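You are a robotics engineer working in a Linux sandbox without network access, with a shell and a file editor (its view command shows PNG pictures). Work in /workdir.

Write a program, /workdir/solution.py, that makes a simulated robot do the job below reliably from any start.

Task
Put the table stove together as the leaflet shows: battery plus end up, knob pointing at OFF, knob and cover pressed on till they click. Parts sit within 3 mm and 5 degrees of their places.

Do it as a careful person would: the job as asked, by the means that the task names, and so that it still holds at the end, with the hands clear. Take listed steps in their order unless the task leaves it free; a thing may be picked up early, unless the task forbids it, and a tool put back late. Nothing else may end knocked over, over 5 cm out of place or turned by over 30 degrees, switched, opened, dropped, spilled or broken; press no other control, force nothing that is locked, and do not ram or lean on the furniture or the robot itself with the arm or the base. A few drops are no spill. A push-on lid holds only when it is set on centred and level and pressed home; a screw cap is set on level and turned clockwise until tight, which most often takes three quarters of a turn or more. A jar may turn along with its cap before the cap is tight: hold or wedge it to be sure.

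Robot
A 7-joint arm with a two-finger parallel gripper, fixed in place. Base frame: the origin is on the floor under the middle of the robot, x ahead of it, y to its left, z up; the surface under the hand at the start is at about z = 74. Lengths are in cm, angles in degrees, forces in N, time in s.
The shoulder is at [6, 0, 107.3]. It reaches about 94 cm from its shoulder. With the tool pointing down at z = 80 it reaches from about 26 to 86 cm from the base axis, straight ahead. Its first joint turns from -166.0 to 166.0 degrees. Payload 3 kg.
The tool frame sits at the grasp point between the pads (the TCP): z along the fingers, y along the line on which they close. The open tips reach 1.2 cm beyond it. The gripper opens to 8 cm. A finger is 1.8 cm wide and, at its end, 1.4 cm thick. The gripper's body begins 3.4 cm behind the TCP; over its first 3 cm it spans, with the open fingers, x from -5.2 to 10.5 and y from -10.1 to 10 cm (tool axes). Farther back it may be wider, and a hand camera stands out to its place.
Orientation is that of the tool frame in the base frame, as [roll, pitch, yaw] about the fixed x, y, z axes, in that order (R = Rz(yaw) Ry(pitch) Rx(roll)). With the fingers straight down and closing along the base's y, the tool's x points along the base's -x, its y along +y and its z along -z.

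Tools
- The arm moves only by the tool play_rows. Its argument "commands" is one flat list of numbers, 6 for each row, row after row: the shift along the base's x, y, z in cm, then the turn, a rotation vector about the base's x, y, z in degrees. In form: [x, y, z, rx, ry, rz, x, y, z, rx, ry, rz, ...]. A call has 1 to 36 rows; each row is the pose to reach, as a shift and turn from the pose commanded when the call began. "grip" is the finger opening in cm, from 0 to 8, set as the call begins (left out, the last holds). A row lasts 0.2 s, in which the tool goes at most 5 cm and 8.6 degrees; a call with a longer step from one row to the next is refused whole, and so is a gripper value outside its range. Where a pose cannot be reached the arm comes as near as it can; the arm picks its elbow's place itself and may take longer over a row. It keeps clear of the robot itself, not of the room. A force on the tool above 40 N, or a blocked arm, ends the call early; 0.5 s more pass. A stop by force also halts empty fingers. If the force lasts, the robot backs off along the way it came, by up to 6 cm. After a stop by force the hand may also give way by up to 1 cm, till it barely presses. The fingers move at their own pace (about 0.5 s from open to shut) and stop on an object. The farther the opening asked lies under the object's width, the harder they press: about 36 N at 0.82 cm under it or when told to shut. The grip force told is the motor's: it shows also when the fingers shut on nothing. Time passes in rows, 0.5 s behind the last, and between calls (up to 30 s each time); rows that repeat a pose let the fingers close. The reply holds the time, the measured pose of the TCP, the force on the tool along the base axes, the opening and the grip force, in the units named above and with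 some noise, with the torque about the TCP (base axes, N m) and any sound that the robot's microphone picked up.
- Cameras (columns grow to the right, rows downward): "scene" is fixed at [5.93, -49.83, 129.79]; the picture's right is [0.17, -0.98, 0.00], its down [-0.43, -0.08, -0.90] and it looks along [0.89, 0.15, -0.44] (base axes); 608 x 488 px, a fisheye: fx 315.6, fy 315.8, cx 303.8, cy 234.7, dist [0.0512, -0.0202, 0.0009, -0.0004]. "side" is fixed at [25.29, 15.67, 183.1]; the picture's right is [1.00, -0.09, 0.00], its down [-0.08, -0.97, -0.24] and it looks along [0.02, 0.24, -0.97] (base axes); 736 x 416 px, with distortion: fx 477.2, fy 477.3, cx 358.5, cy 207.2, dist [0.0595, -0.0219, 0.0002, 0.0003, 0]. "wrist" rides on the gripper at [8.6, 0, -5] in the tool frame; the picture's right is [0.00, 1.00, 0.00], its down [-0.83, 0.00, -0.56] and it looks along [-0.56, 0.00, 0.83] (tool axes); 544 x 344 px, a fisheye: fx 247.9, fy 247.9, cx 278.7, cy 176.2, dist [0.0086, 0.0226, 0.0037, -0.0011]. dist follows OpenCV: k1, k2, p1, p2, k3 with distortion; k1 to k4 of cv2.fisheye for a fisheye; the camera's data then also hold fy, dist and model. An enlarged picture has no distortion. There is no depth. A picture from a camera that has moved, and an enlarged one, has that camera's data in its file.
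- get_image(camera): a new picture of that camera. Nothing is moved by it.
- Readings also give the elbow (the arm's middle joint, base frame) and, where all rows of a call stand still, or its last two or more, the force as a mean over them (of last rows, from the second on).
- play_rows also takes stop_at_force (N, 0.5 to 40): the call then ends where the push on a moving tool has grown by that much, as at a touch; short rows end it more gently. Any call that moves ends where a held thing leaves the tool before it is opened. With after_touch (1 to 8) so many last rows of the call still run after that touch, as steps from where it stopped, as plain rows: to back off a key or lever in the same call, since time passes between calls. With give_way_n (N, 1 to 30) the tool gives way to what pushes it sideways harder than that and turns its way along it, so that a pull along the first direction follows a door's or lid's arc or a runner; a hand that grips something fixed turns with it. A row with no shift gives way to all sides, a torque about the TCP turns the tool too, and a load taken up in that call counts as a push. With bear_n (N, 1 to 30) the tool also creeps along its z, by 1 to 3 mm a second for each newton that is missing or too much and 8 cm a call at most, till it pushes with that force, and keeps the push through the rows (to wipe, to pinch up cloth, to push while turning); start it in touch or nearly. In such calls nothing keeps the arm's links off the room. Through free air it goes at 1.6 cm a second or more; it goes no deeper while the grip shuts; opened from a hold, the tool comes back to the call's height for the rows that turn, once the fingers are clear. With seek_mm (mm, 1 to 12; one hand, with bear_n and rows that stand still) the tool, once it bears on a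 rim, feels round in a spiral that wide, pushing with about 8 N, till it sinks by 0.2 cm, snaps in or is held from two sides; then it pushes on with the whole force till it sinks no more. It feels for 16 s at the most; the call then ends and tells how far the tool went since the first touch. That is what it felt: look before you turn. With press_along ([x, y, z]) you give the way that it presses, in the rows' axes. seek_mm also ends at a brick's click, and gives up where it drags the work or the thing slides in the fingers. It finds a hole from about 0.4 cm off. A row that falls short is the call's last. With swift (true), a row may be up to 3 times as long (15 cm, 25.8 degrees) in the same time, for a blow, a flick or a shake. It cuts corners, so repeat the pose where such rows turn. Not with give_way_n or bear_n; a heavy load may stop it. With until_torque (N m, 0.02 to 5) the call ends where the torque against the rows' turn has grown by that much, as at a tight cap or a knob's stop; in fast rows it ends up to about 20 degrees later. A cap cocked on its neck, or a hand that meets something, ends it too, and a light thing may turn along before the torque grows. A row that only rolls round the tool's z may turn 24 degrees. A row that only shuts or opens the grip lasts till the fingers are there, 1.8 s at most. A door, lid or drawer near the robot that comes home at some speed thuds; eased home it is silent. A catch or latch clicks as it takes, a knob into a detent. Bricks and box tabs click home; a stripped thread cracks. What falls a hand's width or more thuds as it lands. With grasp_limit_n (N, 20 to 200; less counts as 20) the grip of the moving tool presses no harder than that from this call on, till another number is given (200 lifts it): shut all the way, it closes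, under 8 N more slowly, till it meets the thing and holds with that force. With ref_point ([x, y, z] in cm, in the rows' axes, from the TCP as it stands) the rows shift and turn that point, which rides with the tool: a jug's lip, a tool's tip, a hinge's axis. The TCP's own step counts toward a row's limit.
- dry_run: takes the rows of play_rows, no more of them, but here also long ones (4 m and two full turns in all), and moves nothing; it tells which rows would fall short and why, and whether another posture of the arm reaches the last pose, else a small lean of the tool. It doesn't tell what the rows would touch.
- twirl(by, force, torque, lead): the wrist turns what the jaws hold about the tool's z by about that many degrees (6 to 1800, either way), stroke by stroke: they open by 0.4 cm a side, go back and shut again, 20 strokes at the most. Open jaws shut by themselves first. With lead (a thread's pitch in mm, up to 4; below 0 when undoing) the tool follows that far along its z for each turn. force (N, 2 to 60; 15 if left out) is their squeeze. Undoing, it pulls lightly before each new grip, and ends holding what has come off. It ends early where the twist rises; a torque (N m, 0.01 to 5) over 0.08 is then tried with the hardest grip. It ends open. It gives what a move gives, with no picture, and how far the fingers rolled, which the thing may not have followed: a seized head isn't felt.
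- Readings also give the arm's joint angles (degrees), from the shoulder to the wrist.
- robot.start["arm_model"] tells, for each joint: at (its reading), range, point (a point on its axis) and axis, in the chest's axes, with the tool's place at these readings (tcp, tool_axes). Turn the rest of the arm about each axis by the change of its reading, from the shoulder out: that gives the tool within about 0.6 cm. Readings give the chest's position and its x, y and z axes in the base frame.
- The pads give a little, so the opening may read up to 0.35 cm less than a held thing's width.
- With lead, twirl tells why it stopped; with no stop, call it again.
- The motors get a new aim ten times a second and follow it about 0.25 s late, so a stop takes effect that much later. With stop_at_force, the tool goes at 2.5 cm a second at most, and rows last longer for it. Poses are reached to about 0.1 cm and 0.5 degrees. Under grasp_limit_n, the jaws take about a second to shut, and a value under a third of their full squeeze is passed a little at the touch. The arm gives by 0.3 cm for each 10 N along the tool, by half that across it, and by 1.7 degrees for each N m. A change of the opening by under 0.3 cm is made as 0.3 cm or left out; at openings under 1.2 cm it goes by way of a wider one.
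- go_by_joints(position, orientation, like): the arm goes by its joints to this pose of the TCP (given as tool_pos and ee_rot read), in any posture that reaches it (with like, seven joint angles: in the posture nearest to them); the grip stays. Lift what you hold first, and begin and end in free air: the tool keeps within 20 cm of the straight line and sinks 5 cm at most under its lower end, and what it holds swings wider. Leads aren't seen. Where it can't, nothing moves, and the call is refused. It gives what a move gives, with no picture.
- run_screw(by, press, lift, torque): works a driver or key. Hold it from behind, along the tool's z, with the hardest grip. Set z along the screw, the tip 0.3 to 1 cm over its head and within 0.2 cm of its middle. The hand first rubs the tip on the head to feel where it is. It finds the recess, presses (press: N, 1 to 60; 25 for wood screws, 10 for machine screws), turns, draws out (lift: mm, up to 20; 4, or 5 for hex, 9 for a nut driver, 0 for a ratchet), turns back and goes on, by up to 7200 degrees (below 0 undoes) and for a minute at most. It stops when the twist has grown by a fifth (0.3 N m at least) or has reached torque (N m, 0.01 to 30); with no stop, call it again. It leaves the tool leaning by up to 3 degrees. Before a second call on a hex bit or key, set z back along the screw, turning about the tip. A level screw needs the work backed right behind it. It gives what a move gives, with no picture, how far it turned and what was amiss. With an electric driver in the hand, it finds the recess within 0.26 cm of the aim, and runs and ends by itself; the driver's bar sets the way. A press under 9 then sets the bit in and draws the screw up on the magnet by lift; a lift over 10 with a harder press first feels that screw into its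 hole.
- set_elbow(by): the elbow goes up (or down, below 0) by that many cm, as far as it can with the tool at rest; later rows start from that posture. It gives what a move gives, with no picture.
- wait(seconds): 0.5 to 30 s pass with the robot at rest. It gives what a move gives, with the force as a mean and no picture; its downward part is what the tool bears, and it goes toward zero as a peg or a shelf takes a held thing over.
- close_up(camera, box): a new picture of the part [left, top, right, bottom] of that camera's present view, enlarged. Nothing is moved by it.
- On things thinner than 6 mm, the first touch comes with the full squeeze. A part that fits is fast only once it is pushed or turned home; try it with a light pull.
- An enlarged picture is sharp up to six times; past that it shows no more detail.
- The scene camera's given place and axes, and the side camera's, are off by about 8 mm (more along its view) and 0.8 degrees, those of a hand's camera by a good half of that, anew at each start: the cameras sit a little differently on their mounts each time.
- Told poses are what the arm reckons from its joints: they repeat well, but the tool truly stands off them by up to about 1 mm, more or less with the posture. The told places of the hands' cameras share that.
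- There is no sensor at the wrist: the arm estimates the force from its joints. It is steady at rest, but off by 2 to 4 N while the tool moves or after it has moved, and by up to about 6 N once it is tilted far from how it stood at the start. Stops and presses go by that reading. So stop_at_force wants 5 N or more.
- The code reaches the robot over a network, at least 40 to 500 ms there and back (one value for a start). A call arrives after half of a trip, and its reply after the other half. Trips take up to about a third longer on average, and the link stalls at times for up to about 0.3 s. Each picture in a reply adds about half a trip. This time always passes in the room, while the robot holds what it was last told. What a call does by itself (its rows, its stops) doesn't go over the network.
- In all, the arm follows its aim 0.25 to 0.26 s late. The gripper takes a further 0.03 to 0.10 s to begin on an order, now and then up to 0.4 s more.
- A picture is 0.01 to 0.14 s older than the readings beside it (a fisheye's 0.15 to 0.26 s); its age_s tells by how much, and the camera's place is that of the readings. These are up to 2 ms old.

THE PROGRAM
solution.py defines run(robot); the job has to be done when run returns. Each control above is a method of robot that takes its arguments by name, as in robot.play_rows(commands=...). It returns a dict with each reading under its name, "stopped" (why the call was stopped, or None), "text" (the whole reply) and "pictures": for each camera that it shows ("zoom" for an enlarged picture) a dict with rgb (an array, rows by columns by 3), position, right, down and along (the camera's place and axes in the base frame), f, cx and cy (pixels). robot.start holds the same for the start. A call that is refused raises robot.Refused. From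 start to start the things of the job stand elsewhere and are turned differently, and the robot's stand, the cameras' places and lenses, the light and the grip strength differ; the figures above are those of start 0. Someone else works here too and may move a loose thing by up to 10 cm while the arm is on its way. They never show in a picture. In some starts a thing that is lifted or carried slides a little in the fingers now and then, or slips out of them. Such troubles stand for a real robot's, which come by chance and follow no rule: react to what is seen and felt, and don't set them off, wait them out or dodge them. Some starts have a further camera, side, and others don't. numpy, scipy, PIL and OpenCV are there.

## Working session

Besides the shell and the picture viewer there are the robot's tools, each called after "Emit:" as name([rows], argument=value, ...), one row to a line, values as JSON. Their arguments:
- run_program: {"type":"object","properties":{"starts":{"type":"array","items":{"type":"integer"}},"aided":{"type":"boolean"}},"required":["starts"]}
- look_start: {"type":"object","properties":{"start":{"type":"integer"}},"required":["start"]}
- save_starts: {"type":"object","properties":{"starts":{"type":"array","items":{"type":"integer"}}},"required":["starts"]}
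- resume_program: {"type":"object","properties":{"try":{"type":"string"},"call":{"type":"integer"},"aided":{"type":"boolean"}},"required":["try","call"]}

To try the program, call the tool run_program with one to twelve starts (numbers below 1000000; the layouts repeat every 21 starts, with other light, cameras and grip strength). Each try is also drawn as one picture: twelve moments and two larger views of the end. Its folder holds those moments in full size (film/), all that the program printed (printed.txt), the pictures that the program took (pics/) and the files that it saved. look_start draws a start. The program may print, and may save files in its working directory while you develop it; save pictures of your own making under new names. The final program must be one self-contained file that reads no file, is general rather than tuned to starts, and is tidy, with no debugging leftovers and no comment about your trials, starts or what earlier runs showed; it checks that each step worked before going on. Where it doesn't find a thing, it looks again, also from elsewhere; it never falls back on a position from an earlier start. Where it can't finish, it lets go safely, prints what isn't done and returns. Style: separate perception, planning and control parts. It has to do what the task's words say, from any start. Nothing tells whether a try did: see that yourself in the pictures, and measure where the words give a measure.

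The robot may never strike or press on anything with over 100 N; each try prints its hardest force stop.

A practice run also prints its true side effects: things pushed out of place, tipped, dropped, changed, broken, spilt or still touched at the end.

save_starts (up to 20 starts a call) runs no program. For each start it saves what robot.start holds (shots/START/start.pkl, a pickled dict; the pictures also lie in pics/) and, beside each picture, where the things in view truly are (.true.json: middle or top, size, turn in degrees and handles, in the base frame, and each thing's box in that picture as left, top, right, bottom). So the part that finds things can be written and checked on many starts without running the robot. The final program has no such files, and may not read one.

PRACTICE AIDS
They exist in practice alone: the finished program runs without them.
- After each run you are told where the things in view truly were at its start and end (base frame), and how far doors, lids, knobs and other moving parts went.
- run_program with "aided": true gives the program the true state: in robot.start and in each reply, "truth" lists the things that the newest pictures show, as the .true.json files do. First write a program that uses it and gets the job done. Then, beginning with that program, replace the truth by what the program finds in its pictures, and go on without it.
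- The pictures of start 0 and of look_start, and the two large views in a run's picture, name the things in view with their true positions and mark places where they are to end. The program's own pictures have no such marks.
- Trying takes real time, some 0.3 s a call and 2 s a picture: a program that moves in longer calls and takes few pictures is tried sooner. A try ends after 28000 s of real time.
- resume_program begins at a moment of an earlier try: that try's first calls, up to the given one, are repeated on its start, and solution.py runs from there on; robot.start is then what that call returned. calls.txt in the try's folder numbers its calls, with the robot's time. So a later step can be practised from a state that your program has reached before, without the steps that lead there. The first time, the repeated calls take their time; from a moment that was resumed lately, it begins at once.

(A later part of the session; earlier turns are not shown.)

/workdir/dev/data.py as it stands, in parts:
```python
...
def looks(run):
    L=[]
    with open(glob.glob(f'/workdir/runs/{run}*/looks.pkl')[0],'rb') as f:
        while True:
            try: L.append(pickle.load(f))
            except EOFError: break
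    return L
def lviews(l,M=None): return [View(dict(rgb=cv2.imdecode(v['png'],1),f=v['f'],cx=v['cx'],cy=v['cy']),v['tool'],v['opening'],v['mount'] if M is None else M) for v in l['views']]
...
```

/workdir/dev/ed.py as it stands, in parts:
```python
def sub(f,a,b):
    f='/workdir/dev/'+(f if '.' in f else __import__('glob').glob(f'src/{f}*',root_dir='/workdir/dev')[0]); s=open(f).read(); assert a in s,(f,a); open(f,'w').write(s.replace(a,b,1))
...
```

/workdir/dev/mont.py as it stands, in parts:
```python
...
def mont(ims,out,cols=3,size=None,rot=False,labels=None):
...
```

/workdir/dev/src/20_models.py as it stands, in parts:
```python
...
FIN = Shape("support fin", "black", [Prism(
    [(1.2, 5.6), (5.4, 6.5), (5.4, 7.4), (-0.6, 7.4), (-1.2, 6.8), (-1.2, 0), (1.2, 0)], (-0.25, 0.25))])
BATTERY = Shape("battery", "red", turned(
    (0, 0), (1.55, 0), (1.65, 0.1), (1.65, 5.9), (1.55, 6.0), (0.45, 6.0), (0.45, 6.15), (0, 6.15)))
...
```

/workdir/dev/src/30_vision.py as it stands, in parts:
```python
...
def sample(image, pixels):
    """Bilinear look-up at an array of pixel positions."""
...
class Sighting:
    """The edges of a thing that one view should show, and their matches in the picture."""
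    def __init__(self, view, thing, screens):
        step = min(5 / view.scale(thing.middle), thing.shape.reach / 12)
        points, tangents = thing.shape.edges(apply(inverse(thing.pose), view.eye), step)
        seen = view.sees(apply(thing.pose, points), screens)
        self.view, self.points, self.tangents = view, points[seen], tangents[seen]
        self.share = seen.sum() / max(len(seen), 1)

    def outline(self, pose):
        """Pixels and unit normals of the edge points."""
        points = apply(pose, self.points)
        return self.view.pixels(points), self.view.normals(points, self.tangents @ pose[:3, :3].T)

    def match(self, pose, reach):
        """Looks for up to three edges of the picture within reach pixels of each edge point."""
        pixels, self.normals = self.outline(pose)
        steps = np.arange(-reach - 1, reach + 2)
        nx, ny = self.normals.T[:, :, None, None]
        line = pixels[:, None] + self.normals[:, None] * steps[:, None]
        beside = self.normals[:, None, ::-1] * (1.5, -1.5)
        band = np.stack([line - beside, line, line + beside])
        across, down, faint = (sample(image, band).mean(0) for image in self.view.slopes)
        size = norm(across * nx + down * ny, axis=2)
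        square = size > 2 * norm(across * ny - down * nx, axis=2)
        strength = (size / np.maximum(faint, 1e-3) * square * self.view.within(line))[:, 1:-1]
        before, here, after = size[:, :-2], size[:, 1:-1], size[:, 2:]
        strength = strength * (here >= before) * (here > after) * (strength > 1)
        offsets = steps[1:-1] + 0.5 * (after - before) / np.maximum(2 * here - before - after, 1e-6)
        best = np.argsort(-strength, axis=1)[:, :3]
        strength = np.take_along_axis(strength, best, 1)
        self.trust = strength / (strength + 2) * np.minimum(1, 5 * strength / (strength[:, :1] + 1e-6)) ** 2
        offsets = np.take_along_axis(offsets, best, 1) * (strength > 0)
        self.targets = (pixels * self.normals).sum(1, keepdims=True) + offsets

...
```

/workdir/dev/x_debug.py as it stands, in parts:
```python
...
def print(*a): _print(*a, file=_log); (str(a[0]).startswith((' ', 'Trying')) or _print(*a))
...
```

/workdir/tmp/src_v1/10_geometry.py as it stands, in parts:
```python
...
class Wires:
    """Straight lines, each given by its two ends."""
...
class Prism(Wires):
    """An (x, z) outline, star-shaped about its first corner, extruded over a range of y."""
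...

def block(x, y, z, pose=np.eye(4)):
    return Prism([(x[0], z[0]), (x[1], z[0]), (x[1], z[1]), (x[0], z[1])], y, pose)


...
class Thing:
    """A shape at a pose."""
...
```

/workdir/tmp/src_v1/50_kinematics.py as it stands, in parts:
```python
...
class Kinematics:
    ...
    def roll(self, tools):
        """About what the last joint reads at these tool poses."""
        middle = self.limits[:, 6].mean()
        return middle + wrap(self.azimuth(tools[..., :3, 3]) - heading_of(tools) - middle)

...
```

```bash
cd /workdir; cat dev/src/70*.py dev/src/80*.py
```

```text
# ======================================================================================
# Control: moving the arm and working the fingers
# ======================================================================================

GIVE = 0.03  # cm that the arm yields for each newton


def subdivided(poses, shift, turn):
    """The poses after the first, with more between them so that no step is longer than given."""
    steps = []
    for start, end in zip(poses, poses[1:]):
        count = int(max(norm(end[:3, 3] - start[:3, 3]) / shift, norm(turn_between(start, end)) / turn)) + 1
        steps += [blend(start, end, (i + 1) / count) for i in range(count)]
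    return steps


class Arm:
    """Moves the tool through absolute poses, keeps the newest readings and minds the held part."""

    def __init__(self, robot, world):
        self.robot, self.world = robot, world
        self.sounds = ""
        self.note(robot.start)
        self.aim = self.tool

    def note(self, reply):
        tool = frame(reply["tool_pos"])
        tool[:3, :3] = Rotation.from_euler("xyz", reply["ee_rot"], degrees=True).as_matrix()
        if self.world.held:
            self.world.held.pose = tool @ inverse(self.tool) @ self.world.held.pose
        self.tool, self.opening, self.force = tool, reply["gripper_width"], np.array(reply["force"])
        self.sounds += str(reply.get("heard") or "")

    def check_hold(self):
        if self.world.held and self.opening < 0.06:
            raise Setback(f"the {self.world.lose().shape.name} slipped out of the fingers")

    def play(self, poses, **options):
        """One call of rows. Returns why it was stopped, or None."""
        rows = [[*(pose[:3, 3] - self.aim[:3, 3]), *turn_between(self.aim, pose)] for pose in poses]
        reply = self.robot.play_rows(commands=np.round(rows, 4).ravel().tolist(), **options)
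        self.note(reply)
        stopped = reply["stopped"]
        if stopped and "row's line" in stopped:
            self.aim = self.stop_on([self.aim, *poses])
        else:
            self.aim = self.tool if stopped or "bear_n" in options else poses[-1]
        self.check_hold()
        return stopped

    def stop_on(self, path):
        """The commanded pose after a stop: on the path, as far along as the tool got."""
        poses = np.array(subdivided(path, 0.04, 0.2))
        gaps = norm((poses - self.tool) * (10, 10, 10, 1), axis=(1, 2))
        return poses[gaps.argmin()] if gaps.min() < 0.8 else self.tool

    def follow(self, poses, pace=4.0, rest=0, **options):
        rows = subdivided([self.aim, *poses], pace, 7.5)
        rows += rows[-1:] * rest
        for first in range(0, len(rows), 22):
            stopped = self.play(rows[first:first + 22], **options)
            if stopped:
                return stopped
        return None

    def go(self, poses, pace=4.0, **options):
        """Follows poses through free air."""
        stopped = self.follow(poses, pace, rest=3, **options)
        if stopped or not is_near(self.tool, poses[-1], 0.5, 2.5):
            self.aim = self.tool
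            raise Setback(f"the arm did not get through ({stopped or 'it fell short'})")

    def close_in(self, *poses):
        """Goes gently through poses close by, and takes out what the tool then misses of the last."""
        self.go(poses, 0.5, stop_at_force=8)
        miss = (poses[-1] - self.tool)[:3, 3]
        if norm(miss) > 0.1:
            self.aim = shifted(self.aim, -0.6 * miss)
            self.go(poses[-1:])

    def lower(self, depth, force, pace=0.12):
        """Goes straight down by depth at the most; tells whether it met that much force."""
        return bool(self.follow([raised(self.aim, -depth)], pace, stop_at_force=force))

    def feel_in(self):
        """Lets a part that stands on the rim of its hole feel its way in."""
        self.play([self.aim] * 4, bear_n=10, seek_mm=3, press_along=[0, 0, -1])

    def ease(self, gap=0.0):
        """Takes the load off what the tool stands on."""
        self.follow([raised(self.aim, gap + GIVE * max(self.force[2] - 2, 0))], 0.3, rest=1)

    def withdraw(self, distance):
        self.follow([shifted(self.aim, way_out(self.aim) * distance)], 1.0, rest=3)

    def wait(self, seconds=0.5):
        self.note(self.robot.wait(seconds=seconds))
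        self.check_hold()

    def set_fingers(self, opening):
        self.play([self.aim] * 4, grip=opening)


# ======================================================================================
# Looking round: perception that needs the arm to move
# ======================================================================================

UPRIGHT = np.eye(4)
LOOSE_PARTS = (PAN, RING, BATTERY, CAP, COVER, KNOB, HEAD, PROBE, IGNITER)

# The likeness under which a thing is surely gone, from which it is where it was expected, and
# from which it counts as found anew.
GONE, THERE, FOUND = 0.16, 0.28, 0.4

# How far a part may be off, along and about the axes of the tool or of its seat.
IN_HAND = (0.8, 0.04, 0.8, 3, 14, 4)
SWUNG_IN_HAND = (2.0, 0.04, 2.0, 3, 80, 4)
ON_SEAT = (0.06, 0.06, 0.8, 4, 4, 8)


class Scout:
    """Finds the things and keeps the world up to date."""

    def __init__(self, arm, camera, planner, world):
        self.arm, self.camera, self.planner, self.world = arm, camera, planner, world
        self.kinematics = planner.kinematics
        self.measured = set()

    def travel(self, goal):
        """Goes to a pose, or to above it where tall things are near; a held part goes slowly."""
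        way = self.planner.way(self.arm.aim, goal, self.arm.opening)
        try:
            self.arm.go(way, **({"stop_at_force": 10} if self.world.held else {}))
        except Setback:
            if self.world.held:
                self.planner.shunned.append(self.arm.tool)
            raise

    def stand_at(self, azimuth, radius):
        """Goes high over everything to a place from which the camera looks outward."""
        goal = tool_pose(self.kinematics.place(azimuth, radius, TABLE + 38), azimuth)
        middle = (self.arm.aim + goal)[:3, 3] / 2
        bow = heading_vector(self.kinematics.azimuth(middle)) * max(radius - self.kinematics.radius(middle), 0)
        self.arm.go(self.planner.crossing(self.arm.aim, goal, TABLE + 31, bow))

    def find_stove(self, radius):
        ahead = self.kinematics.azimuth(self.arm.tool[:3, 3])
        for swing in (0, -25, 25, -50, 50, -70, 70):
            self.stand_at(ahead + swing, radius)
            view, = self.camera.take(self.camera.whole)
            places = self.kinematics.place(ahead + swing, 55, TABLE + PLATE) + lattice(*[span(42, 0.3)] * 2, [0])
            for _, base in hunt([view], BURNER_BASE, [UPRIGHT], places, 0.3, self.world)[:2]:
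                turns, everywhere = spun(STOVE, UPRIGHT, 0.6), np.ones_like(view.rgb[..., 0])
                for _, pose in sweep(view, STOVE, turns, base.pose[None, :3, 3], 0.5, view.directions, everywhere):
                    stove = Thing(STOVE, pose)
                    if fit([view], stove, [], (1, 1, 0.5, 0.5, 0.5, 2)) > 0.5:
                        return stove
        raise Setback("the stove is nowhere to be seen")

    def panorama(self, radius):
        """Wide and sharp views of the whole table, and the stove; the camera's place is measured on the way."""
        camera, wide, sharp = self.camera, [], []
        stove = self.find_stove(radius)
        in_camera, tool = inverse(self.arm.tool @ camera.mount) @ stove.pose, self.arm.tool
        for azimuth in self.kinematics.azimuth(stove.middle) + np.linspace(-52, 48, 6):
            self.stand_at(azimuth, radius)
            whole, *halves = camera.take(camera.whole, camera.box(0, -19, 21.5), camera.box(0, 12, 18.5))
            wide, sharp = wide + [whole], sharp + halves
        pad_view = overlaid(wide)
        for _ in range(2):
            mount = mount_from_pads(pad_view)
            for view in [pad_view, *wide, *sharp]:
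                view.set_mount(mount)
        pose = tool @ mount @ in_camera
        stove.pose = frame((*pose[:2, 3], TABLE + PLATE), Z * bearing(pose[:3, 0]))
        for reaches in ((14, 8), (4, 2)):
            camera.mount = calibrate(pad_view, wide + sharp, stove, reaches)
        return wide, sharp, stove

    def survey(self):
        """Finds the table and all things on it; those that don't show clearly are noted as doubtful."""
        world = self.world
        for radius in (36.0, 41.0, 32.0):
            wide, sharp, stove = self.panorama(radius)
            if fit(wide + sharp, stove, []) > 0.55:
                break
        else:
            raise Setback("the pictures of the stove do not agree")
        world.table = table = find_table(wide, self.kinematics.shoulder)
        world.things.append(stove)
        stand = self.enter(wide, STAND, spun(STAND, UPRIGHT, 0.6), table.places(0.6, 6), 0.6)
        world.things += [Thing(FIN, stand.pose @ holder) for holder in HOLDERS]
        facing = spun(LEAFLET, UPRIGHT, 1.2, bearing(table.pose[:3, 0]) - 90, 40)
        self.enter(wide, LEAFLET, facing, table.places(1.0, 8), 1.0)
        for shape in LOOSE_PARTS:
            rests = [UPRIGHT] if is_round(shape) else spun(shape, UPRIGHT, 0.6)
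            self.enter(sharp + wide if shape is PAN else sharp, shape, rests, world.vacant(table.places(0.2)), 0.2)

    def enter(self, views, shape, rests, places, step):
        """Adds the best match for a shape to the world."""
        found = hunt(views, shape, rests, places, step, self.world)
        worth, thing = found[0] if found else (0.0, Thing(shape, self.world.table.pose))
        self.world.things.append(thing)
        if worth < FOUND:
            self.world.doubt(thing)
        return thing

    def expect(self, thing, likeness, least=THERE):
        if likeness < least:
            self.world.doubt(thing)
            raise Setback(f"the {thing.shape.name} is not where it was")

    def look_at(self, part):
        """Measures a resting part from where the hand is."""
        views = self.camera.take(self.camera.box_round(part.skin(1.0), 1.2))
        spin = 0.01 if is_round(part.shape) and abs(part.pose[2, 2]) > 0.99 else 12
        play, expected = (1.2, 1.2, 0.04, 0.1, 0.1, spin), part.pose
        likeness = track(views, part, self.world.certain(part).things, play, frame(part.middle))
        part.pose = part.pose if likeness >= THERE else expected
        self.expect(part, likeness)

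    def look_in_hand(self):
        """Measures the held part; tells whether it could be made out."""
        part, tool = self.world.held, self.arm.tool
        expected = part.pose
        for margin, play, least in ((1.2, IN_HAND, FOUND), (3.0, SWUNG_IN_HAND, THERE)):
            if track(self.camera.take(self.camera.box_round(part.skin(1.0), margin)), part,
                     self.world.certain(part).things, play, tool) > least:
                return True
            part.pose = expected
        return False

    def fit_stove(self, views, centre):
        """Fits the stove so that it is most exact at centre; returns its likeness."""
        stove = self.world.get(STOVE)
        trial = replace(stove)
        spread = (0.3, 0.3, 0.05, 0.05, 0.05, 0.5)
        likeness = fit(views, trial, self.world.certain().without(stove), spread, (7, 3, 2), frame(centre))
        if likeness >= THERE:
            self.world.move(stove, trial.pose)
        return likeness

    def look_at_stove(self, seat):
        """Measures the stove round a seat, given in its frame."""
        stove, camera = self.world.get(STOVE), self.camera
        centre = apply(stove.pose, (*seat[:2, 3], 1))
        self.expect(stove, self.fit_stove(camera.take(camera.whole, camera.box_round(centre, 5.5)), centre))

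    def look_on_seat(self, part):
        """Measures a part that was just put on its seat; tells whether it shows there."""
        camera = self.camera
        views = camera.take(camera.box_round(part.skin(1.0), 2.0), camera.whole)
        self.expect(self.world.get(STOVE), self.fit_stove(views, part.pose[:3, 3]))
        return track(views[:1], part, self.world.certain(part).things, ON_SEAT) > THERE

    def check_surroundings(self, part):
        """Makes sure that the things which show round a part are still where they were."""
        views, world = self.camera.take(self.camera.whole), self.world
        for thing in world.without(part, *self.measured, *world.riders(world.get(STOVE))):
            screens = world.without(thing)
            if norm((thing.middle - part.middle)[:2]) < thing.shape.reach + 14:
                for sighting in sightings_of(views, thing, screens):
                    if sighting.share > (0.8 if thing.shape in LEANS else 0.25):
                        self.expect(thing, fit(views, replace(thing), screens), GONE)

    def views_of(self, points, distance, margin):
        """Views of some points from two sides."""
        views = []
        if not self.world.held and self.arm.opening < 7.5:
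            self.travel(self.arm.aim)
            self.arm.set_fingers(8)
        for _ in range(2):
            self.travel(self.planner.view_point(thinned(points, 60), distance, self.camera.mount, views))
            views += self.camera.take(self.camera.box_round(points, margin))
        return views

    def close_views(self, part):
        """Views of a part from two sides, to which the stove is fitted too if it carries the part."""
        views = self.views_of(part.skin(1.0), 14 + 1.5 * part.shape.reach, 2.0)
        if lies_over(self.world.get(STOVE), part.middle):
            self.fit_stove(views, part.middle)
        return views

    def areas_round(self, thing, step):
        """Yields the places round where a thing was, then those of the rest of the table, piece by piece."""
        table, last = self.world.table, thing.pose[:3, 3]
        places = table.places(step)
        for spot in [last, *sorted(table.places(20, 16), key=lambda spot: norm(spot - last))]:
            near = places[norm((places - spot)[:, :2], axis=1) < 14.5]
            if len(near) and self.kinematics.radius(spot) < 98:
                yield near

    def find_base(self, base):
        """Finds the stove, the stand or the leaflet after it has been pushed along the table."""
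        others, rest = self.world.certain(base), frame(turn=Z * bearing(base.pose[:3, 0]))
        for places in self.areas_round(base, 0.5):
            places[:, 2] = TABLE + PLATE * (base.shape is STOVE)
            views = self.views_of(apply(shifted(rest, places.mean(0)), base.shape.skin(2.0)), 42, 10)
            found = hunt(views, base.shape, spun(base.shape, rest, 0.5, 0, 45), places, 0.5, others)
            for _, thing in found[:3]:
                change = thing.pose @ inverse(base.pose)
                riders = [Thing(part.shape, change @ part.pose) for part in self.world.riders(base)]
                if fit(views, thing, others.things + riders) > FOUND:
                    return thing.pose
        return None

    def find_on_seat(self, part):
        """Finds a part that sits, well or badly, on a seat close to where it was."""
        others, stove = self.world.certain(part), self.world.get(STOVE)
        for step in STEPS:
            thing = Thing(step.shape, stove.pose @ step.seat)
            free = not any(other.shape is step.shape and is_near(other.pose, thing.pose, 1, 181) for other in others.things)
            if step.shape is part.shape and free and norm((thing.middle - part.middle)[:2]) < 4:
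                views = self.close_views(thing)
                thing.pose = stove.pose @ step.seat
                track(views, thing, others.things, (0.06, 0.06, 1.8, 12, 12, 1 if is_round(part.shape) else 20))
                if fit(views, thing, others.things, (0.15, 0.15, 0.2, 3, 3, 3), (4, 2)) > FOUND:
                    return thing.pose
        return None

    def find_loose(self, part):
        """Finds a part wherever and however it lies."""
        others, shape, refuted = self.world.certain(part), part.shape, []
        for places in self.areas_round(part, 0.25):
            views = self.views_of(others.supported(places), 30, shape.reach / 2)
            found = find_part(views, shape, places, [], others)
            for worth, thing in found[:6]:
                if worth > 0.22 and all(norm(thing.middle - spot) > 2 for spot in refuted):
                    refuted.append(thing.middle)
                    near = thing.middle + lattice(*[span(2, 0.25)] * 2, [0])
                    guesses = [other.pose for _, other in found if norm(other.middle - thing.middle) < 2][:4]
                    worth, thing = find_part(self.close_views(thing), shape, near, guesses, others)[0]
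                    if worth > FOUND:
                        return thing.pose
        return None

    def find_again(self, thing):
        self.world.doubt(thing)
        pose = self.find_on_seat(thing) if thing.shape in LEANS else self.find_base(thing)
        if pose is None and thing.shape in LEANS:
            pose = self.find_loose(thing)
        if pose is None:
            raise Impasse(f"the {thing.shape.name} is nowhere to be seen")
        self.world.move(thing, pose)
        self.world.doubtful.remove(thing)
        self.measured.add(thing)

    def clear_doubts(self):
        for thing in sorted(self.world.doubtful, key=lambda thing: -thing.shape.reach):
            self.find_again(thing)
```

```bash
cd /workdir; cat dev/src/90*.py dev/x_debug.py dev/data.py dev/ed.py dev/sm.sh dev/tr.sh dev/build.sh dev/all.sh
```

```text
# ======================================================================================
# The job
# ======================================================================================

ATTEMPTS = 14
TOUCH, PUSH = 7, 26
SURELY_SEATED, SEATED = (0.2, 3.2), (0.27, 4.2)


class Job:
    def __init__(self, robot):
        self.world = World()
        self.arm = Arm(robot, self.world)
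        self.planner = Planner(Kinematics(robot.start), self.world)
        self.scout = Scout(self.arm, Camera(robot, self.arm), self.planner, self.world)
        self.fitted = {}
        self.pressed = set()

    def seat(self, step):
        return self.world.get(STOVE).pose @ step.seat

    def grip(self):
        """How the held part is held."""
        return Grip(inverse(self.world.held.pose) @ self.arm.tool, self.arm.opening + 0.1, 0)

    def reach_for(self, part, grip, opening):
        """Brings the open fingers round a part, looking at it from above and again from there."""
        arm, scout = self.arm, self.scout

        def goal(height):
            tool = part.pose @ grip.approach
            return shifted(tool, way_out(tool) * height)

        self.planner.shunned.append(goal(0))
        scout.travel(goal(HOVER))
        arm.set_fingers(opening)
        scout.check_surroundings(part)
        scout.look_at(part)
        spare = 0.3 * grip.shallow
        arm.close_in(goal(HOVER), goal(spare))
        scout.look_at(part)
        if not is_near(arm.tool, goal(spare), 0.2, 3):
            arm.close_in(goal(spare))
        if grip.shallow and arm.lower(0.7, 5, 0.06):
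            arm.ease(0.05)

    def pick(self, part, step):
        arm = self.arm
        grip, part.pose, opening = self.planner.grasp(part, step)
        try:
            self.reach_for(part, grip, opening)
            arm.set_fingers(0)
            if arm.opening < 0.06 or abs(arm.opening + 0.1 - grip.width) > 0.45:
                arm.set_fingers(opening)
                raise Setback(f"the fingers missed the {part.shape.name}")
        except Setback:
            if not self.world.doubtful:
                self.world.doubt(part)
            raise
        self.planner.shunned.pop()
        part.pose = part.pose @ grip.approach @ inverse(grip.tool)
        part.pose = shifted(part.pose, arm.tool[:3, 1] * (inverse(part.pose @ grip.tool) @ arm.tool)[1, 3])
        self.world.held = part
        self.pressed.discard(part)
        arm.go([raised(arm.aim, 1.8)], 0.5)

    def release(self, opening):
        self.world.held = None
        self.arm.ease()
        self.arm.set_fingers(opening)
        self.arm.withdraw(HOVER)

    def set_down(self, goal, opening):
        """Lowers the held part onto the table and lets go of it."""
        arm, part = self.arm, self.world.held
        self.scout.travel(raised(goal, HOVER))
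        self.scout.check_surroundings(part)
        arm.lower((arm.aim - goal)[2, 3] + 0.1, 5, 0.2)
        self.world.doubt(part)
        self.release(opening)

    def unload(self):
        """Sets the held part down on a free place, however it hangs in the fingers."""
        self.set_down(self.planner.unloading(self.world.held, self.arm.aim), spread_for(self.arm.opening, 1.0))

    def insert(self, part, step, landing):
        """Brings the held part over its seat, lines it up by sight and lowers it home."""
        arm, scout, stove = self.arm, self.scout, self.world.get(STOVE)
        seat = inverse(stove.pose) @ landing.pose

        def goal(height):
            return raised(stove.pose @ seat @ self.grip().tool, height)

        def gap():
            return (part.pose - stove.pose @ seat)[2, 3]

        scout.travel(goal(step.depth + 1.8))
        for _ in range(2):
            scout.look_at_stove(seat)
            if not scout.look_in_hand() or not is_near(arm.tool, goal(gap()), 1.5, 8):
                raise Setback(f"the {part.shape.name} has shifted in the fingers")
            arm.close_in(goal(gap()), goal(step.depth + 0.45))
        arm.sounds = ""
        end = landing.short or -0.45
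        touched = arm.lower(gap() - end, TOUCH, max(0.12, step.depth / 20))
        if touched and gap() > landing.short + (0.45 if step.clicks else 0.25):
            arm.feel_in()
        if gap() > max(step.depth - 0.4, 0.25) or not (touched or landing.short):
            self.planner.shunned.append(goal(landing.short))
            raise Setback(f"the {part.shape.name} did not find its seat")
        if step.clicks:
            arm.lower(1.3, PUSH, 0.06)
            if "snap" in arm.sounds or "click" in arm.sounds:
                self.pressed.add(part)
        self.release(landing.opening)
        part.pose = stove.pose @ seat

    def put(self, part, step):
        """Takes the held part to its seat, or to the table if it has to be gripped anew."""
        landing = self.scout.look_in_hand() and self.planner.landing(part, self.grip(), step)
        if not landing:
            self.unload()
        elif landing.on_seat:
            self.insert(part, step, landing)
        else:
            self.set_down(landing.pose @ self.grip().tool, landing.opening)

    def press(self, part, step):
        """Presses a part home with the shut fingers; tells whether it went all the way down."""
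        arm, stove = self.arm, self.world.get(STOVE)
        height = max((part.pose - self.seat(step))[2, 3], 0) + 0.6
        goal = inverse(stove.pose) @ self.planner.pressing(part, self.seat(step))
        self.scout.travel(raised(stove.pose @ goal, HOVER))
        self.scout.look_at_stove(step.seat)
        arm.set_fingers(0)
        arm.close_in(raised(stove.pose @ goal, HOVER), raised(stove.pose @ goal, height))
        touched = arm.lower(height + 0.5, TOUCH) and arm.lower(height + 0.7, PUSH, 0.06)
        home = touched and abs((arm.tool - stove.pose @ goal)[2, 3]) < 0.3
        arm.withdraw(HOVER)
        arm.set_fingers(8)
        return home

    def sits(self, part, step):
        """Checks that a part is on its seat, and presses it home if it is of that kind."""
        def within(limits):
            return np.less(offset_from(part, self.seat(step)), limits).all()

        if within(SEATED) and part not in self.scout.measured:
            if not (self.scout.look_on_seat(part) and within(SURELY_SEATED)):
                self.scout.find_again(part)
        centred = norm((part.pose - self.seat(step))[:2, 3]) < 0.4 and within((step.depth, 8))
        if step.pressed and centred and (not within(SEATED) or step.clicks and part not in self.pressed):
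            if self.press(part, step):
                self.pressed.add(part)
            self.scout.find_again(part)
        return within(SEATED) and (part in self.pressed or not step.clicks)

    def complete(self, step, part):
        """Works on one step till its part is seen to sit on its seat."""
        self.planner.shunned.clear()
        for _ in range(ATTEMPTS):
            try:
                self.scout.clear_doubts()
                if not self.world.held:
                    if self.sits(part, step):
                        self.fitted[step] = part
                        return
                    self.pick(part, step)
                self.scout.measured.discard(part)
                self.put(part, step)
            except Setback as setback:
                print(f"Trying again: {setback}.")
                self.arm.withdraw(4)
        raise Impasse(f"the {part.shape.name} could not be fitted")

    def assemble(self):
        self.scout.survey()
        for step in STEPS:
            spare = self.world.without(*self.fitted.values())
            self.complete(step, next(thing for thing in spare if thing.shape is step.shape))

    def leave(self):
        """Lets go of what is held and takes the hand up and away."""
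        try:
            if self.world.held:
                self.unload()
        except Setback:
            self.arm.lower(self.arm.aim[2, 3] - TABLE - 2, 5, 0.3)
            self.release(8)
        self.arm.follow([raised(self.arm.aim, max(TABLE + 24 - self.arm.aim[2, 3], 0))], rest=3)


def run(robot):
    job = Job(robot)
    try:
        job.assemble()
        print("The stove is put together.")
    except (Setback, Impasse, robot.Refused) as reason:
        missing = ", ".join(step.shape.name for step in STEPS if step not in job.fitted)
        print(f"Not finished: {reason}. Not fitted: {missing}.")
    job.leave()


# ---- development only ----
import sys as _sys, time as _time, os as _os, pickle as _pickle
np.set_printoptions(precision=2, suppress=True, linewidth=200)
_log = open('trace.txt', 'w', buffering=1); _N = [0, 0]; _print = print
def print(*a): _print(*a, file=_log); (str(a[0]).startswith((' ', 'Trying')) or _print(*a))
class _Rob:
    def __init__(s, r): s.r = r; s.start = r.start; s.Refused = r.Refused; s.truth = []
    def __getattr__(s, n):
        def f(**k):
            r = getattr(s.r, n)(**k); _N[0] += 1
            if r.get('truth'): s.truth = r['truth']
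            if n == 'play_rows' or (n == 'wait' and any('sound' in x or 'heard' in x for x in r)):
                o = {a: b for a, b in k.items() if a != 'commands'}
                ex = {a: b for a, b in r.items() if a not in ('t', 'tool_pos', 'ee_rot', 'force', 'wrist_torque', 'gripper_width', 'grip_force', 'joint angles', 'elbow', 'chest position', 'chest axes', 'text', 'pictures', 'truth') and b and 'mean' not in a and 'joints allow' not in a and 'stopped in' not in a}
                if 'stopped' in ex: ex['stopped'] = ex['stopped'].replace('the force on the tool changed by as much as was asked', 'FORCE').replace("the commanded pose now lies on the row's line, as far along as the tool got", 'LINE').replace('stopped in ', '')
                print(f" > {_N[0]} t={r['t']:.0f} n={len(k.get('commands', [])) // 6}", o or '', np.array(r['tool_pos']), 'F', np.round(r['force'], 1), 'w', r['gripper_width'], r['grip_force'], ex or '')
            return r
        return f
def _overlay(views, thing, screens):
    _os.makedirs('ov', exist_ok=True)
    for k, s in enumerate(sightings_of(views, thing, screens)):
        im = (255 * (s.view.bytes[..., ::-1] / 255) ** .7).astype(np.uint8).copy(); s.match(thing.pose, 3)
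        for u, o in zip(s.outline(thing.pose)[0], s.agrees(thing.pose)): cv2.circle(im, tuple(np.round(u * 8).astype(int).tolist()), 8, (0, 255, 0) if o else (0, 0, 255), -1, cv2.LINE_AA, 3)
        cv2.imwrite(f'ov/{_N[0]:03d}_{k}.jpg', im)
def _truth(thing):
    tr = [t for t in _R[0].truth if t['name'].endswith(thing.shape.name)]
    mid = apply(thing.pose, (3.5, 1.3, -1.5)) if thing.shape is STOVE else thing.middle
    return mid, (min(tr, key=lambda t: norm(mid - t['centre'])) if tr else None)
def _pack(views): return [dict(png=cv2.imencode('.png', v.bytes)[1], f=v.focal, cx=v.centre[0] + .5, cy=v.centre[1] + .5, tool=v.tool, opening=v.opening, mount=inverse(v.tool) @ v.pose) for v in views[:3]]
_find_part = find_part
def find_part(views, shape, places, guesses, world):
    t = _time.process_time(); F = _find_part(views, shape, places, guesses, world)
    print(f'  F {_N[0]} {shape.name} {_time.process_time() - t:.0f}s', *[f'{w:.2f} {t.middle.round(1)} {lean_of(t.pose):.0f};' for w, t in F[:4]], F and _truth(F[0][1])[1])
    if F: _overlay(views, F[0][1], world.things)
    with open('looks.pkl', 'ab') as f: _pickle.dump(dict(n=_N[0], fn='find_part', name=shape.name, places=places, guesses=guesses, truth=_R[0].truth, table=(world.table.pose, world.table.half), found=[(w, t.pose) for w, t in F], screens=[(s.shape.name, s.pose) for s in world.things], views=_pack(views)), f)
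    return F
def _spy(fn, only=None):
    def g(views, thing, screens, *a, **k):
        if _N[1] or _sys._getframe(1).f_code.co_name in ('hunt', 'settle'): return fn(views, thing, screens, *a, **k)
        _N[1] = 1; p = thing.pose; r = fn(views, thing, screens, *a, **k); _N[1] = 0; T = views[0].tool; who = _sys._getframe(1).f_code.co_name
        if who == 'check_surroundings' and r > .3: return r
        mid, tr = _truth(thing)
        print(f"  L {_N[0]} {who} {thing.shape.name} {r:.2f}", (thing.pose - p)[:3, 3] @ T[:3, :3], (turn_between(p, thing.pose) @ T[:3, :3]).round(1), *(('err', mid - tr['centre'], 'yaw', tr['yaw'], 'tilt', tr['tilt'], round(lean_of(thing.pose), 1)) if tr else ()))
        _overlay(views[:2], thing, screens)
        with open('looks.pkl', 'ab') as f: _pickle.dump(dict(n=_N[0], fn=fn.__name__, name=thing.shape.name, before=p, after=thing.pose, args=a, r=r, truth=tr, screens=[(s.shape.name, s.pose) for s in screens],
            who=who, views=_pack(views)), f)
        return r
    return g
track = _spy(track); fit = _spy(fit); _R = []; _run = run
def _timed(cls, name):
    fn = getattr(cls, name)
    def g(*a, **k):
        t = _time.process_time(); r = fn(*a, **k); t = _time.process_time() - t
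        if name == 'grasp':
            T = r[1] @ r[0].tool; print(f"  G {a[1].shape.name} cost {r[0].cost:.1f} w {r[0].width} open {r[2]:.1f} roll {a[0].kinematics.roll(T):.0f} pitch {np.degrees(np.arcsin(-T[2,0])):.0f} ({t:.1f}s)")
        elif t > 3: print(f'  T {name} {t:.1f}s')
        return r
    setattr(cls, name, g)
_timed(Planner, 'grasp'); _timed(Planner, 'way'); _timed(Scout, 'survey')
def run(robot):
    _R.append(_Rob(robot)); t = _time.time(); _run(_R[0]); print(f'real {_time.time() - t:.0f}s cpu {_time.process_time():.0f}s')
from util import *
import os,time
for f in sorted(glob.glob('/workdir/dev/src/*.py')): exec(compile(open(f).read(),f,'exec'))
M0=frame((8.6,0,-5)); M0[:3,:3]=Rotation.from_matrix([[0,-.8268,-.5625],[1,0,0],[0,-.5625,.8268]]).as_matrix()
RUNS=['010_start0']+[f'011_start{s}' for s in range(22,32)]+[f'012_start{s}' for s in range(32,42)]
def toolof(e):
    T=np.eye(4); T[:3,:3]=Rotation.from_euler('xyz',e['ee_rot'],degrees=True).as_matrix(); T[:3,3]=e['tool_pos']; return T
def viewof(e,M=M0): return View(pic(e),toolof(e),e['gripper_width'],M)
class Data:
    def __init__(s,i):
        s.run=RUNS[i]; s.L=[e for e in load(s.run) if 'pic' in e]; s.T=pickle.load(open(f'/workdir/runs/{s.run}/truth.pkl','rb')); s.t={t['name']:t for t in s.T}
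        s.start=pickle.load(open(f'/workdir/runs/{s.run}/start.pkl','rb'))
        f=f'/workdir/tmp/mount{i}.npy'; s.M=np.load(f) if os.path.exists(f) else M0
    def views(s,*tags,M=None): return [viewof(e,s.M if M is None else M) for e in s.L if e['tag'] in tags]
    def pose(s,name):
        t=s.t[name]; p=frame((*t['centre'][:2],t['foot_top_z'][0]),Z*t['yaw'])
        if name=='table stove': p=p@frame((-3.5,-1.3,5))
        if name=='parts stand': p=p@frame(turn=-90*Z)
        if name=='stove knob': p=p@frame(turn=90*Z)
        return p
def overlay(s,pose,scale=1,gamma=.65,im=None):
    if im is None:
        im=(255*(s.view.bytes[...,::-1]/255)**gamma).astype(np.uint8); im=cv2.resize(im,None,fx=scale,fy=scale,interpolation=cv2.INTER_CUBIC)
    if not len(s.points): return im
    s.match(pose,3); ok=s.agrees(pose)
    for u,o in zip(s.outline(pose)[0],ok): cv2.circle(im,tuple(np.round(((u+.5)*scale-.5)*8).astype(int).tolist()),6,(0,255,0) if o else (0,0,255),-1,cv2.LINE_AA,3)
    return im
KINDS={'igniter':IGNITER,'flame probe':PROBE,'burner head':HEAD,'drip pan':PAN,'flame ring':RING,'centre cap':CAP,'battery':BATTERY,'battery cover':COVER,'stove knob':KNOB,'parts stand':STAND,'table stove':STOVE,'leaflet':LEAFLET}
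SHAPES={s.name:s for s in list(KINDS.values())+[FIN]}
def looks(run):
    L=[]
    with open(glob.glob(f'/workdir/runs/{run}*/looks.pkl')[0],'rb') as f:
        while True:
            try: L.append(pickle.load(f))
            except EOFError: break
    return L
def lviews(l,M=None): return [View(dict(rgb=cv2.imdecode(v['png'],1),f=v['f'],cx=v['cx'],cy=v['cy']),v['tool'],v['opening'],v['mount'] if M is None else M) for v in l['views']]
def lscreens(l): return [Thing(SHAPES[n],p) for n,p in l['screens']]
def sub(f,a,b):
    f='/workdir/dev/'+(f if '.' in f else __import__('glob').glob(f'src/{f}*',root_dir='/workdir/dev')[0]); s=open(f).read(); assert a in s,(f,a); open(f,'w').write(s.replace(a,b,1))
def between(f,a,b,new):
    f='/workdir/dev/'+(f if '.' in f else __import__('glob').glob(f'src/{f}*',root_dir='/workdir/dev')[0]); s=open(f).read(); i=s.index(a); j=s.index(b,i+1) if b else len(s); open(f,'w').write(s[:i]+new+s[j:])
#!/bin/bash
# summary of the setbacks and searches of a run
for d in /workdir/runs/$1_*; do echo "== $(basename $d)"; awk '/^ >/{n=$2} /^Trying|^Not|^The stove/{print n, substr($0,1,110)} /^  F|find_on_seat|find_base/{print substr($0,1,'${2:-120}')}' $d/trace.txt | sed 's/Trying again: //'; done
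#!/bin/bash
# tr.sh run from to
awk -v a=$2 -v b=$3 '{if($1==">"||$1=="L"||$1=="F")n=$2} n>=a&&n<=b' /workdir/runs/$1/trace.txt | sed "s/'stop_at_force'/sf/; s/'stopped': //; s/support //; s/  */ /g; s/\[ /[/g; s/ \]/]/g" | cut -c1-${4:-170}
#!/bin/bash
# usage: build.sh [extra files]; concatenates the sources
cd /workdir; cat dev/src/*.py "$@" > solution.py; python -c "import ast;ast.parse(open('solution.py').read())" && wc -l solution.py
#!/bin/bash
cd /workdir/dev; export OMP_NUM_THREADS=1 OPENBLAS_NUM_THREADS=1; rm -f /workdir/tmp/fp/*
python $1 $(seq 0 2 20) > /tmp/o1 2>&1 & python $1 $(seq 1 2 20) > /tmp/o2 2>&1; wait; sort -n /tmp/o1 /tmp/o2
```

View /workdir/start0/pics/000_side.png

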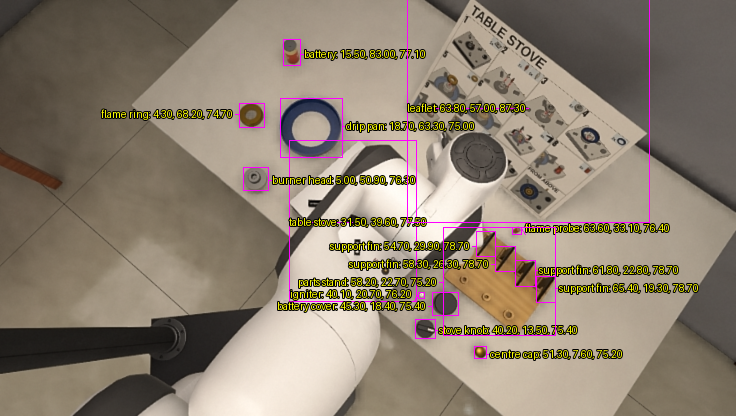

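```bash
cd /workdir/dev; ls ../runs | tail -30; cat mont.py; ls ../runs/022_start1; grep -h "fin" ../runs/022_start1/trace.txt | grep "^  L" | cut -c1-170 | head -40
```

```text
012_start32
012_start33
012_start34
012_start35
012_start36
012_start37
012_start38
012_start39
012_start40
012_start41
013_start0
014_start0
015_start0
016_start0
016_start2
017_start2
018_start2
019_start2
020_start2
021_start0
021_start1
021_start19
021_start2
021_start3
021_start5
022_start0
022_start1
022_start19
022_start3
022_start5
import sys,cv2,numpy as np
def mont(ims,out,cols=3,size=None,rot=False,labels=None):
    L=[]
    for i,im in enumerate(ims):
        name=labels[i] if labels else ''
        if isinstance(im,str):
            name=name or im.split('/')[-1][:-4]; im=cv2.imread(im)
        if rot: im=im[::-1,::-1].copy()
        if size:
            s=min(size[0]/im.shape[1],size[1]/im.shape[0]); im=cv2.resize(im,None,fx=s,fy=s,interpolation=cv2.INTER_AREA if s<1 else cv2.INTER_CUBIC)
        im=np.ascontiguousarray(im)
        if im.ndim==2: im=cv2.cvtColor(im,cv2.COLOR_GRAY2BGR)
        cv2.putText(im,name,(3,14),0,0.5,(0,0,255),1); L.append(im)
    h=max(i.shape[0] for i in L); w=max(i.shape[1] for i in L); rows=(len(L)+cols-1)//cols
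    M=np.zeros((rows*h,cols*w,3),np.uint8)
    for k,im in enumerate(L): M[k//cols*h:k//cols*h+im.shape[0],k%cols*w:k%cols*w+im.shape[1]]=im
    cv2.imwrite(out,M)
if __name__=='__main__':
    out,cols,sz,rot=sys.argv[1:5]
    mont(sys.argv[5:],out,int(cols),(int(sz),int(sz)) if int(sz) else None,rot=='1')
calls.txt
film
film.png
looks.pkl
ov
pics
printed.txt
solution.py
trace.txt
  L 3 find_stove stove 0.73 [ 0.16 -0.04 -0.16] [ 0.3 -0.2 -0.1] err [ 0.36 -0.18  0.19] yaw -46.0 tilt 0 0.3
  L 272 look_at support fin 0.64 [0.19 0.02 0.01] [-0.  -0.   0.6] err [-0.   -0.02 -0.01] yaw 44.0 tilt 0 0.0
  L 276 look_at support fin 0.74 [-0.1  -0.03 -0.01] [-0.  0. -0.] err [-0.05  0.07 -0.  ] yaw 44.0 tilt 0 0.0
  L 282 look_in_hand support fin 0.64 [-0.01 -0.01  0.05] [ 0.1 -0.2  0.3] err [-0.04  0.07 -0.07] yaw 44.0 tilt 0 0.2
  L 288 look_in_hand support fin 0.64 [0.02 0.   0.02] [-0.1  0.3  0. ] err [ 0.05  0.07 -0.05] yaw 1.0 tilt 0 0.4
  L 294 look_in_hand support fin 0.58 [ 0.02  0.01 -0.02] [-0.1  0.  -0.2] err [ 0.05  0.01 -0.01] yaw 1.0 tilt 0 0.5
  L 302 look_on_seat support fin 0.54 [-0.01  0.01  0.04] [ 0.4  0.  -0.3] err [ 0.03  0.01 -0.03] yaw 0.0 tilt 0 0.4
  L 309 look_at support fin 0.60 [-0.18 -0.03  0.  ] [-0.  -0.   1.8] err [-0.06  0.03 -0.  ] yaw 44.0 tilt 0 0.0
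  L 312 look_at support fin 0.60 [-0.04  0.02 -0.  ] [-0.  -0.   2.6] err [-0.08  0.08 -0.  ] yaw 44.0 tilt 0 0.0
  L 317 look_in_hand support fin 0.52 [ 0.01  0.03 -0.02] [-0.2 -0.2 -0.2] err [-0.01  0.06 -0.03] yaw 44.0 tilt 0 0.3
  L 323 look_in_hand support fin 0.65 [ 0.   -0.02  0.06] [ 0.3  0.6 -4.6] err [ 0.1   0.05 -0.01] yaw 94.0 tilt 0 0.7
  L 329 look_in_hand support fin 0.60 [ 0.02 -0.01 -0.02] [ 0.  -0.3 -0.5] err [0.14 0.   0.01] yaw 89.0 tilt 0 0.3
  L 337 look_on_seat support fin 0.53 [-0.    0.    0.02] [ 0.  -0.2 -0.4] err [ 0.06 -0.01 -0.03] yaw 89.0 tilt 0 0.4
  L 343 look_at support fin 0.59 [-0.16 -0.04  0.  ] [-0.  -0.   1.9] err [-0.01  0.05 -0.  ] yaw 44.0 tilt 0 0.0
  L 346 look_at support fin 0.63 [-0.07  0.01  0.  ] [ 0.   0.  -2.1] err [ 0.1  -0.05 -0.01] yaw 44.0 tilt 0 0.0
  L 350 look_in_hand support fin 0.57 [-0.02  0.03  0.03] [-0.2 -0.1 -0.4] err [ 0.16 -0.07 -0.05] yaw 44.0 tilt 0 0.2
  L 357 look_in_hand support fin 0.68 [ 0.04 -0.03 -0.02] [0.2 0.  0.1] err [0.08 0.11 0.04] yaw 179.0 tilt 0 0.2
  L 363 look_in_hand support fin 0.62 [ 0.03 -0.01  0.01] [ 0.   0.3 -0.1] err [0.06 0.07 0.01] yaw 179.0 tilt 0 0.5
  L 371 look_on_seat support fin 0.54 [-0.    0.    0.03] [ 0.5 -0.2 -0.4] err [ 0.02 -0.02 -0.04] yaw 179.0 tilt 0 1.6
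  L 378 look_at support fin 0.66 [0.15 0.04 0.01] [ 0.   0.  -1.6] err [ 0.06 -0.03 -0.  ] yaw 44.0 tilt 0 0.0
  L 381 look_at support fin 0.67 [-0.03  0.03  0.  ] [-0.  -0.   2.2] err [-0.03  0.03 -0.01] yaw 44.0 tilt 0 0.0
  L 386 look_in_hand support fin 0.67 [-0.01 -0.01  0.  ] [ 0.1 -0.1 -0.1] err [-0.06  0.03  0.02] yaw 44.0 tilt 0 0.1
  L 393 look_in_hand support fin 0.65 [0.01 0.   0.02] [-0.1  0.2  0.1] err [ 0.05 -0.02 -0.03] yaw -90.0 tilt 0 0.4
  L 399 look_in_hand support fin 0.58 [ 0.01  0.01 -0.01] [-0.1  0.  -0.1] err [ 0.07 -0.06 -0.06] yaw -90.0 tilt 0 0.5
  L 407 look_on_seat support fin 0.47 [ 0.   -0.01  0.57] [ 1.9  3.8 -1.4] err [ 0.24 -0.05 -0.79] yaw -90.0 tilt 0 9.0
  L 413 find_on_seat support fin 0.27 [ 0.05  0.01 -0.29] [ 0.5 -0.2 -0.2] err [-0.04 -0.37  0.1 ] yaw -90.0 tilt 0 13.2
  L 413 find_on_seat support fin 0.26 [-0.07  0.04  0.02] [-0.3 -0.2 -0.5] err [-0.03 -0.32  0.08] yaw -90.0 tilt 0 13.1
  L 454 look_at support fin 0.29 [1.13 0.68 0.65] [ 5.6 -3.8 -5.7] err [-5.8  -5.27 -3.84] yaw -90.0 tilt 0 143.8
  L 458 look_at support fin 0.40 [ 0.81 -0.3   0.99] [-4.   2.7  4.1] err [-4.51 -5.95 -3.84] yaw -90.0 tilt 0 143.8
```

```bash
cd /workdir/dev; cat > t.py <<'E'
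from data import *
from mont import mont
ims=[];lab=[]
for run,ns in (('022_start1',(272,276,288,302,407,413)),):
    for l in looks(run):
        if l['name']=='support fin' and l['n'] in ns and l['fn']=='track':
            for v in lviews(l): ims.append((255*(v.bytes[...,::-1]/255)**.7).astype(np.uint8)); lab.append(f"{l['n']} {l['who']}")
mont(ims,'/workdir/tmp/m.png',4,(400,400),labels=lab)
E
python t.py
```

```text
(no output)
```

View /workdir/tmp/m.png

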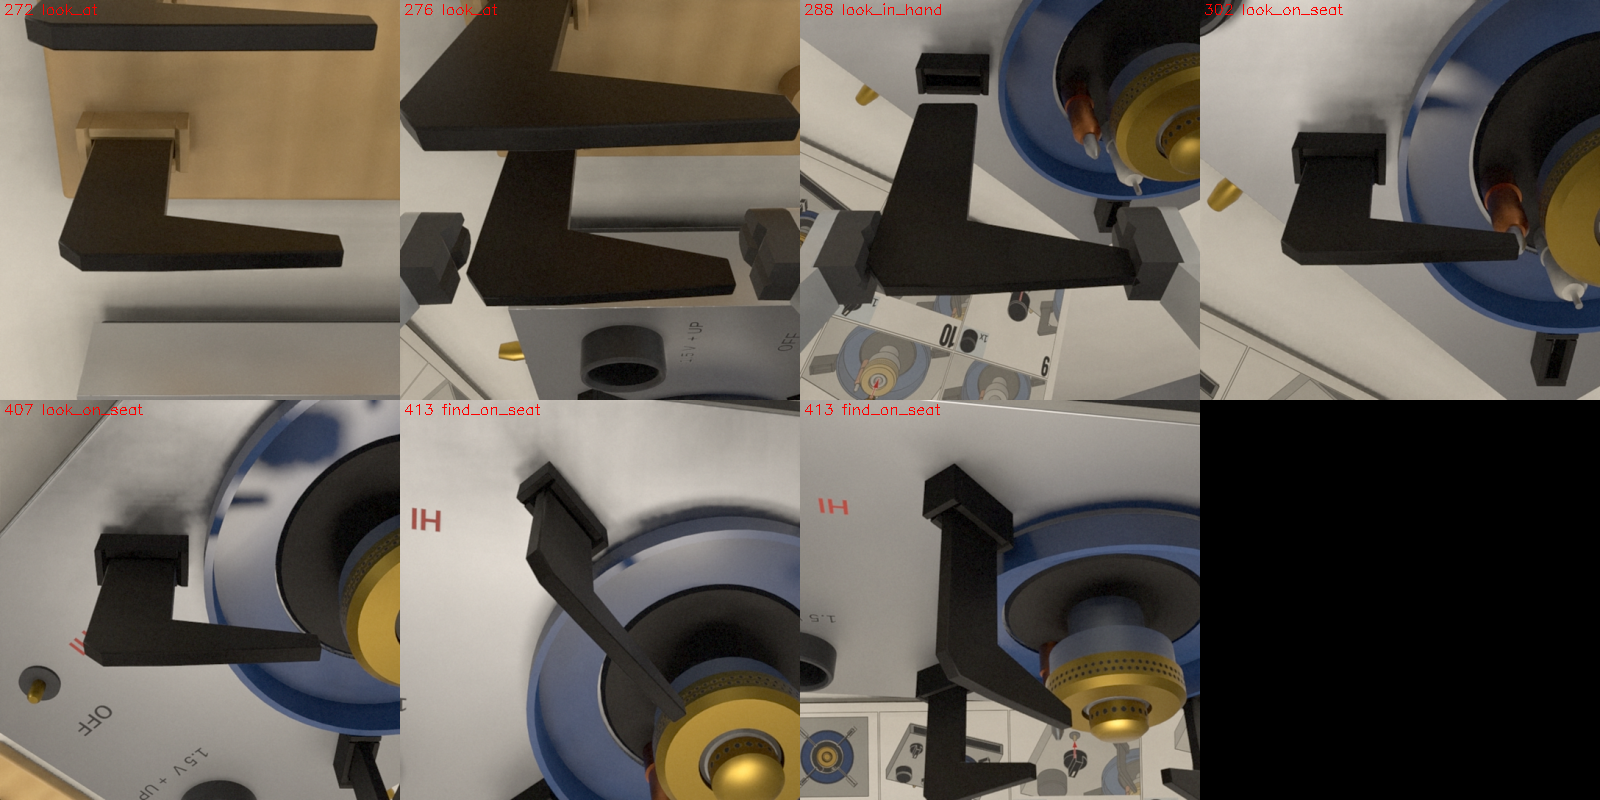

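```bash
cd /workdir/dev; cp -r src /workdir/tmp/src_022; python - <<'E'
from ed import *
sub('10','''def block(x, y, z, pose''','''class Cutout(Prism):
    """A prism so dark that only its silhouette shows; its outline runs counter-clockwise."""

    def edges(self, eye, step):
        """As seen from eye, the tangents have the dark side on their left."""
        count = len(self.corners) // 2
        front, back = np.arange(count), np.arange(count) + count
        borders = set()
        for face in [front, back[::-1], *zip(front, back, np.roll(back, -1), np.roll(front, -1))]:
            corners = self.corners[list(face)]
            if np.cross(corners, np.roll(corners, -1, 0)).sum(0) @ (eye - corners[0]) > 0:
                borders.update(zip(face, np.roll(face, -1)))
        rim = sorted(line for line in borders if line[::-1] not in borders)
        return Wires(self.corners[np.array(rim)]).edges(eye, step)


def block(x, y, z, pose''')
sub('20','[Prism(\n    [(1.2, 5.6)','[Cutout(\n    [(1.2, 5.6)')
sub('30','''        self.share = seen.sum() / max(len(seen), 1)
''','''        self.share = seen.sum() / max(len(seen), 1)
        self.dark_inside = isinstance(thing.shape.solids[0], Cutout)
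''')
sub('30','''        size = norm(across * nx + down * ny, axis=2)
        square = size > 2 * norm(across * ny - down * nx, axis=2)
''','''        rise = across * nx + down * ny
        size = norm(np.maximum(rise, 0) if self.dark_inside else rise, axis=2)
        square = size > 2 * norm(across * ny - down * nx, axis=2)
''')
E
cat > t.py <<'E'
from data import *
l=[l for l in looks('022_start1') if l['n']==272 and l['name']=='support fin'][0]
v=lviews(l)[0]; t=Thing(FIN,l['after']); s=Sighting(v,t,[]); p,n=s.outline(t.pose)
print(sample(v.rgb,p+5*n).mean(), sample(v.rgb,p-5*n).mean(), len(p))
E
python t.py
```

```text
Traceback (most recent call last):
  File "/workdir/dev/t.py", line 3, in <module>
    v=lviews(l)[0]; t=Thing(FIN,l['after']); s=Sighting(v,t,[]); p,n=s.outline(t.pose)
                                               ~~~~~~~~^^^^^^^^
  File "/workdir/dev/src/30_vision.py", line 100, in __init__
    step = min(5 / view.scale(thing.middle), thing.shape.reach / 12)
                              ^^^^^^^^^^^^
  File "/workdir/dev/src/10_geometry.py", line 273, in middle
    return apply(self.pose, self.shape.middle)
                            ^^^^^^^^^^^^^^^^^
  File "/workdir/dev/src/10_geometry.py", line 256, in middle
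    return (self.skin(2.0).min(0) + self.skin(2.0).max(0)) / 2
            ~~~~~~~~~^^^^^
  File "/workdir/dev/src/10_geometry.py", line 252, in skin
    return np.vstack([solid.skin(step) for solid in self.solids + self.plain])
                      ~~~~~~~~~~^^^^^^
  File "/workdir/dev/src/10_geometry.py", line 197, in skin
    points = [self.corners, self.edges(None, step)[0]]
                            ~~~~~~~~~~^^^^^^^^^^^^
  File "/workdir/dev/src/10_geometry.py", line 214, in edges
    if np.cross(corners, np.roll(corners, -1, 0)).sum(0) @ (eye - corners[0]) > 0:
                                                            ~~~~^~~~~~~~~~~~
TypeError: unsupported operand type(s) for -: 'NoneType' and 'float'
```

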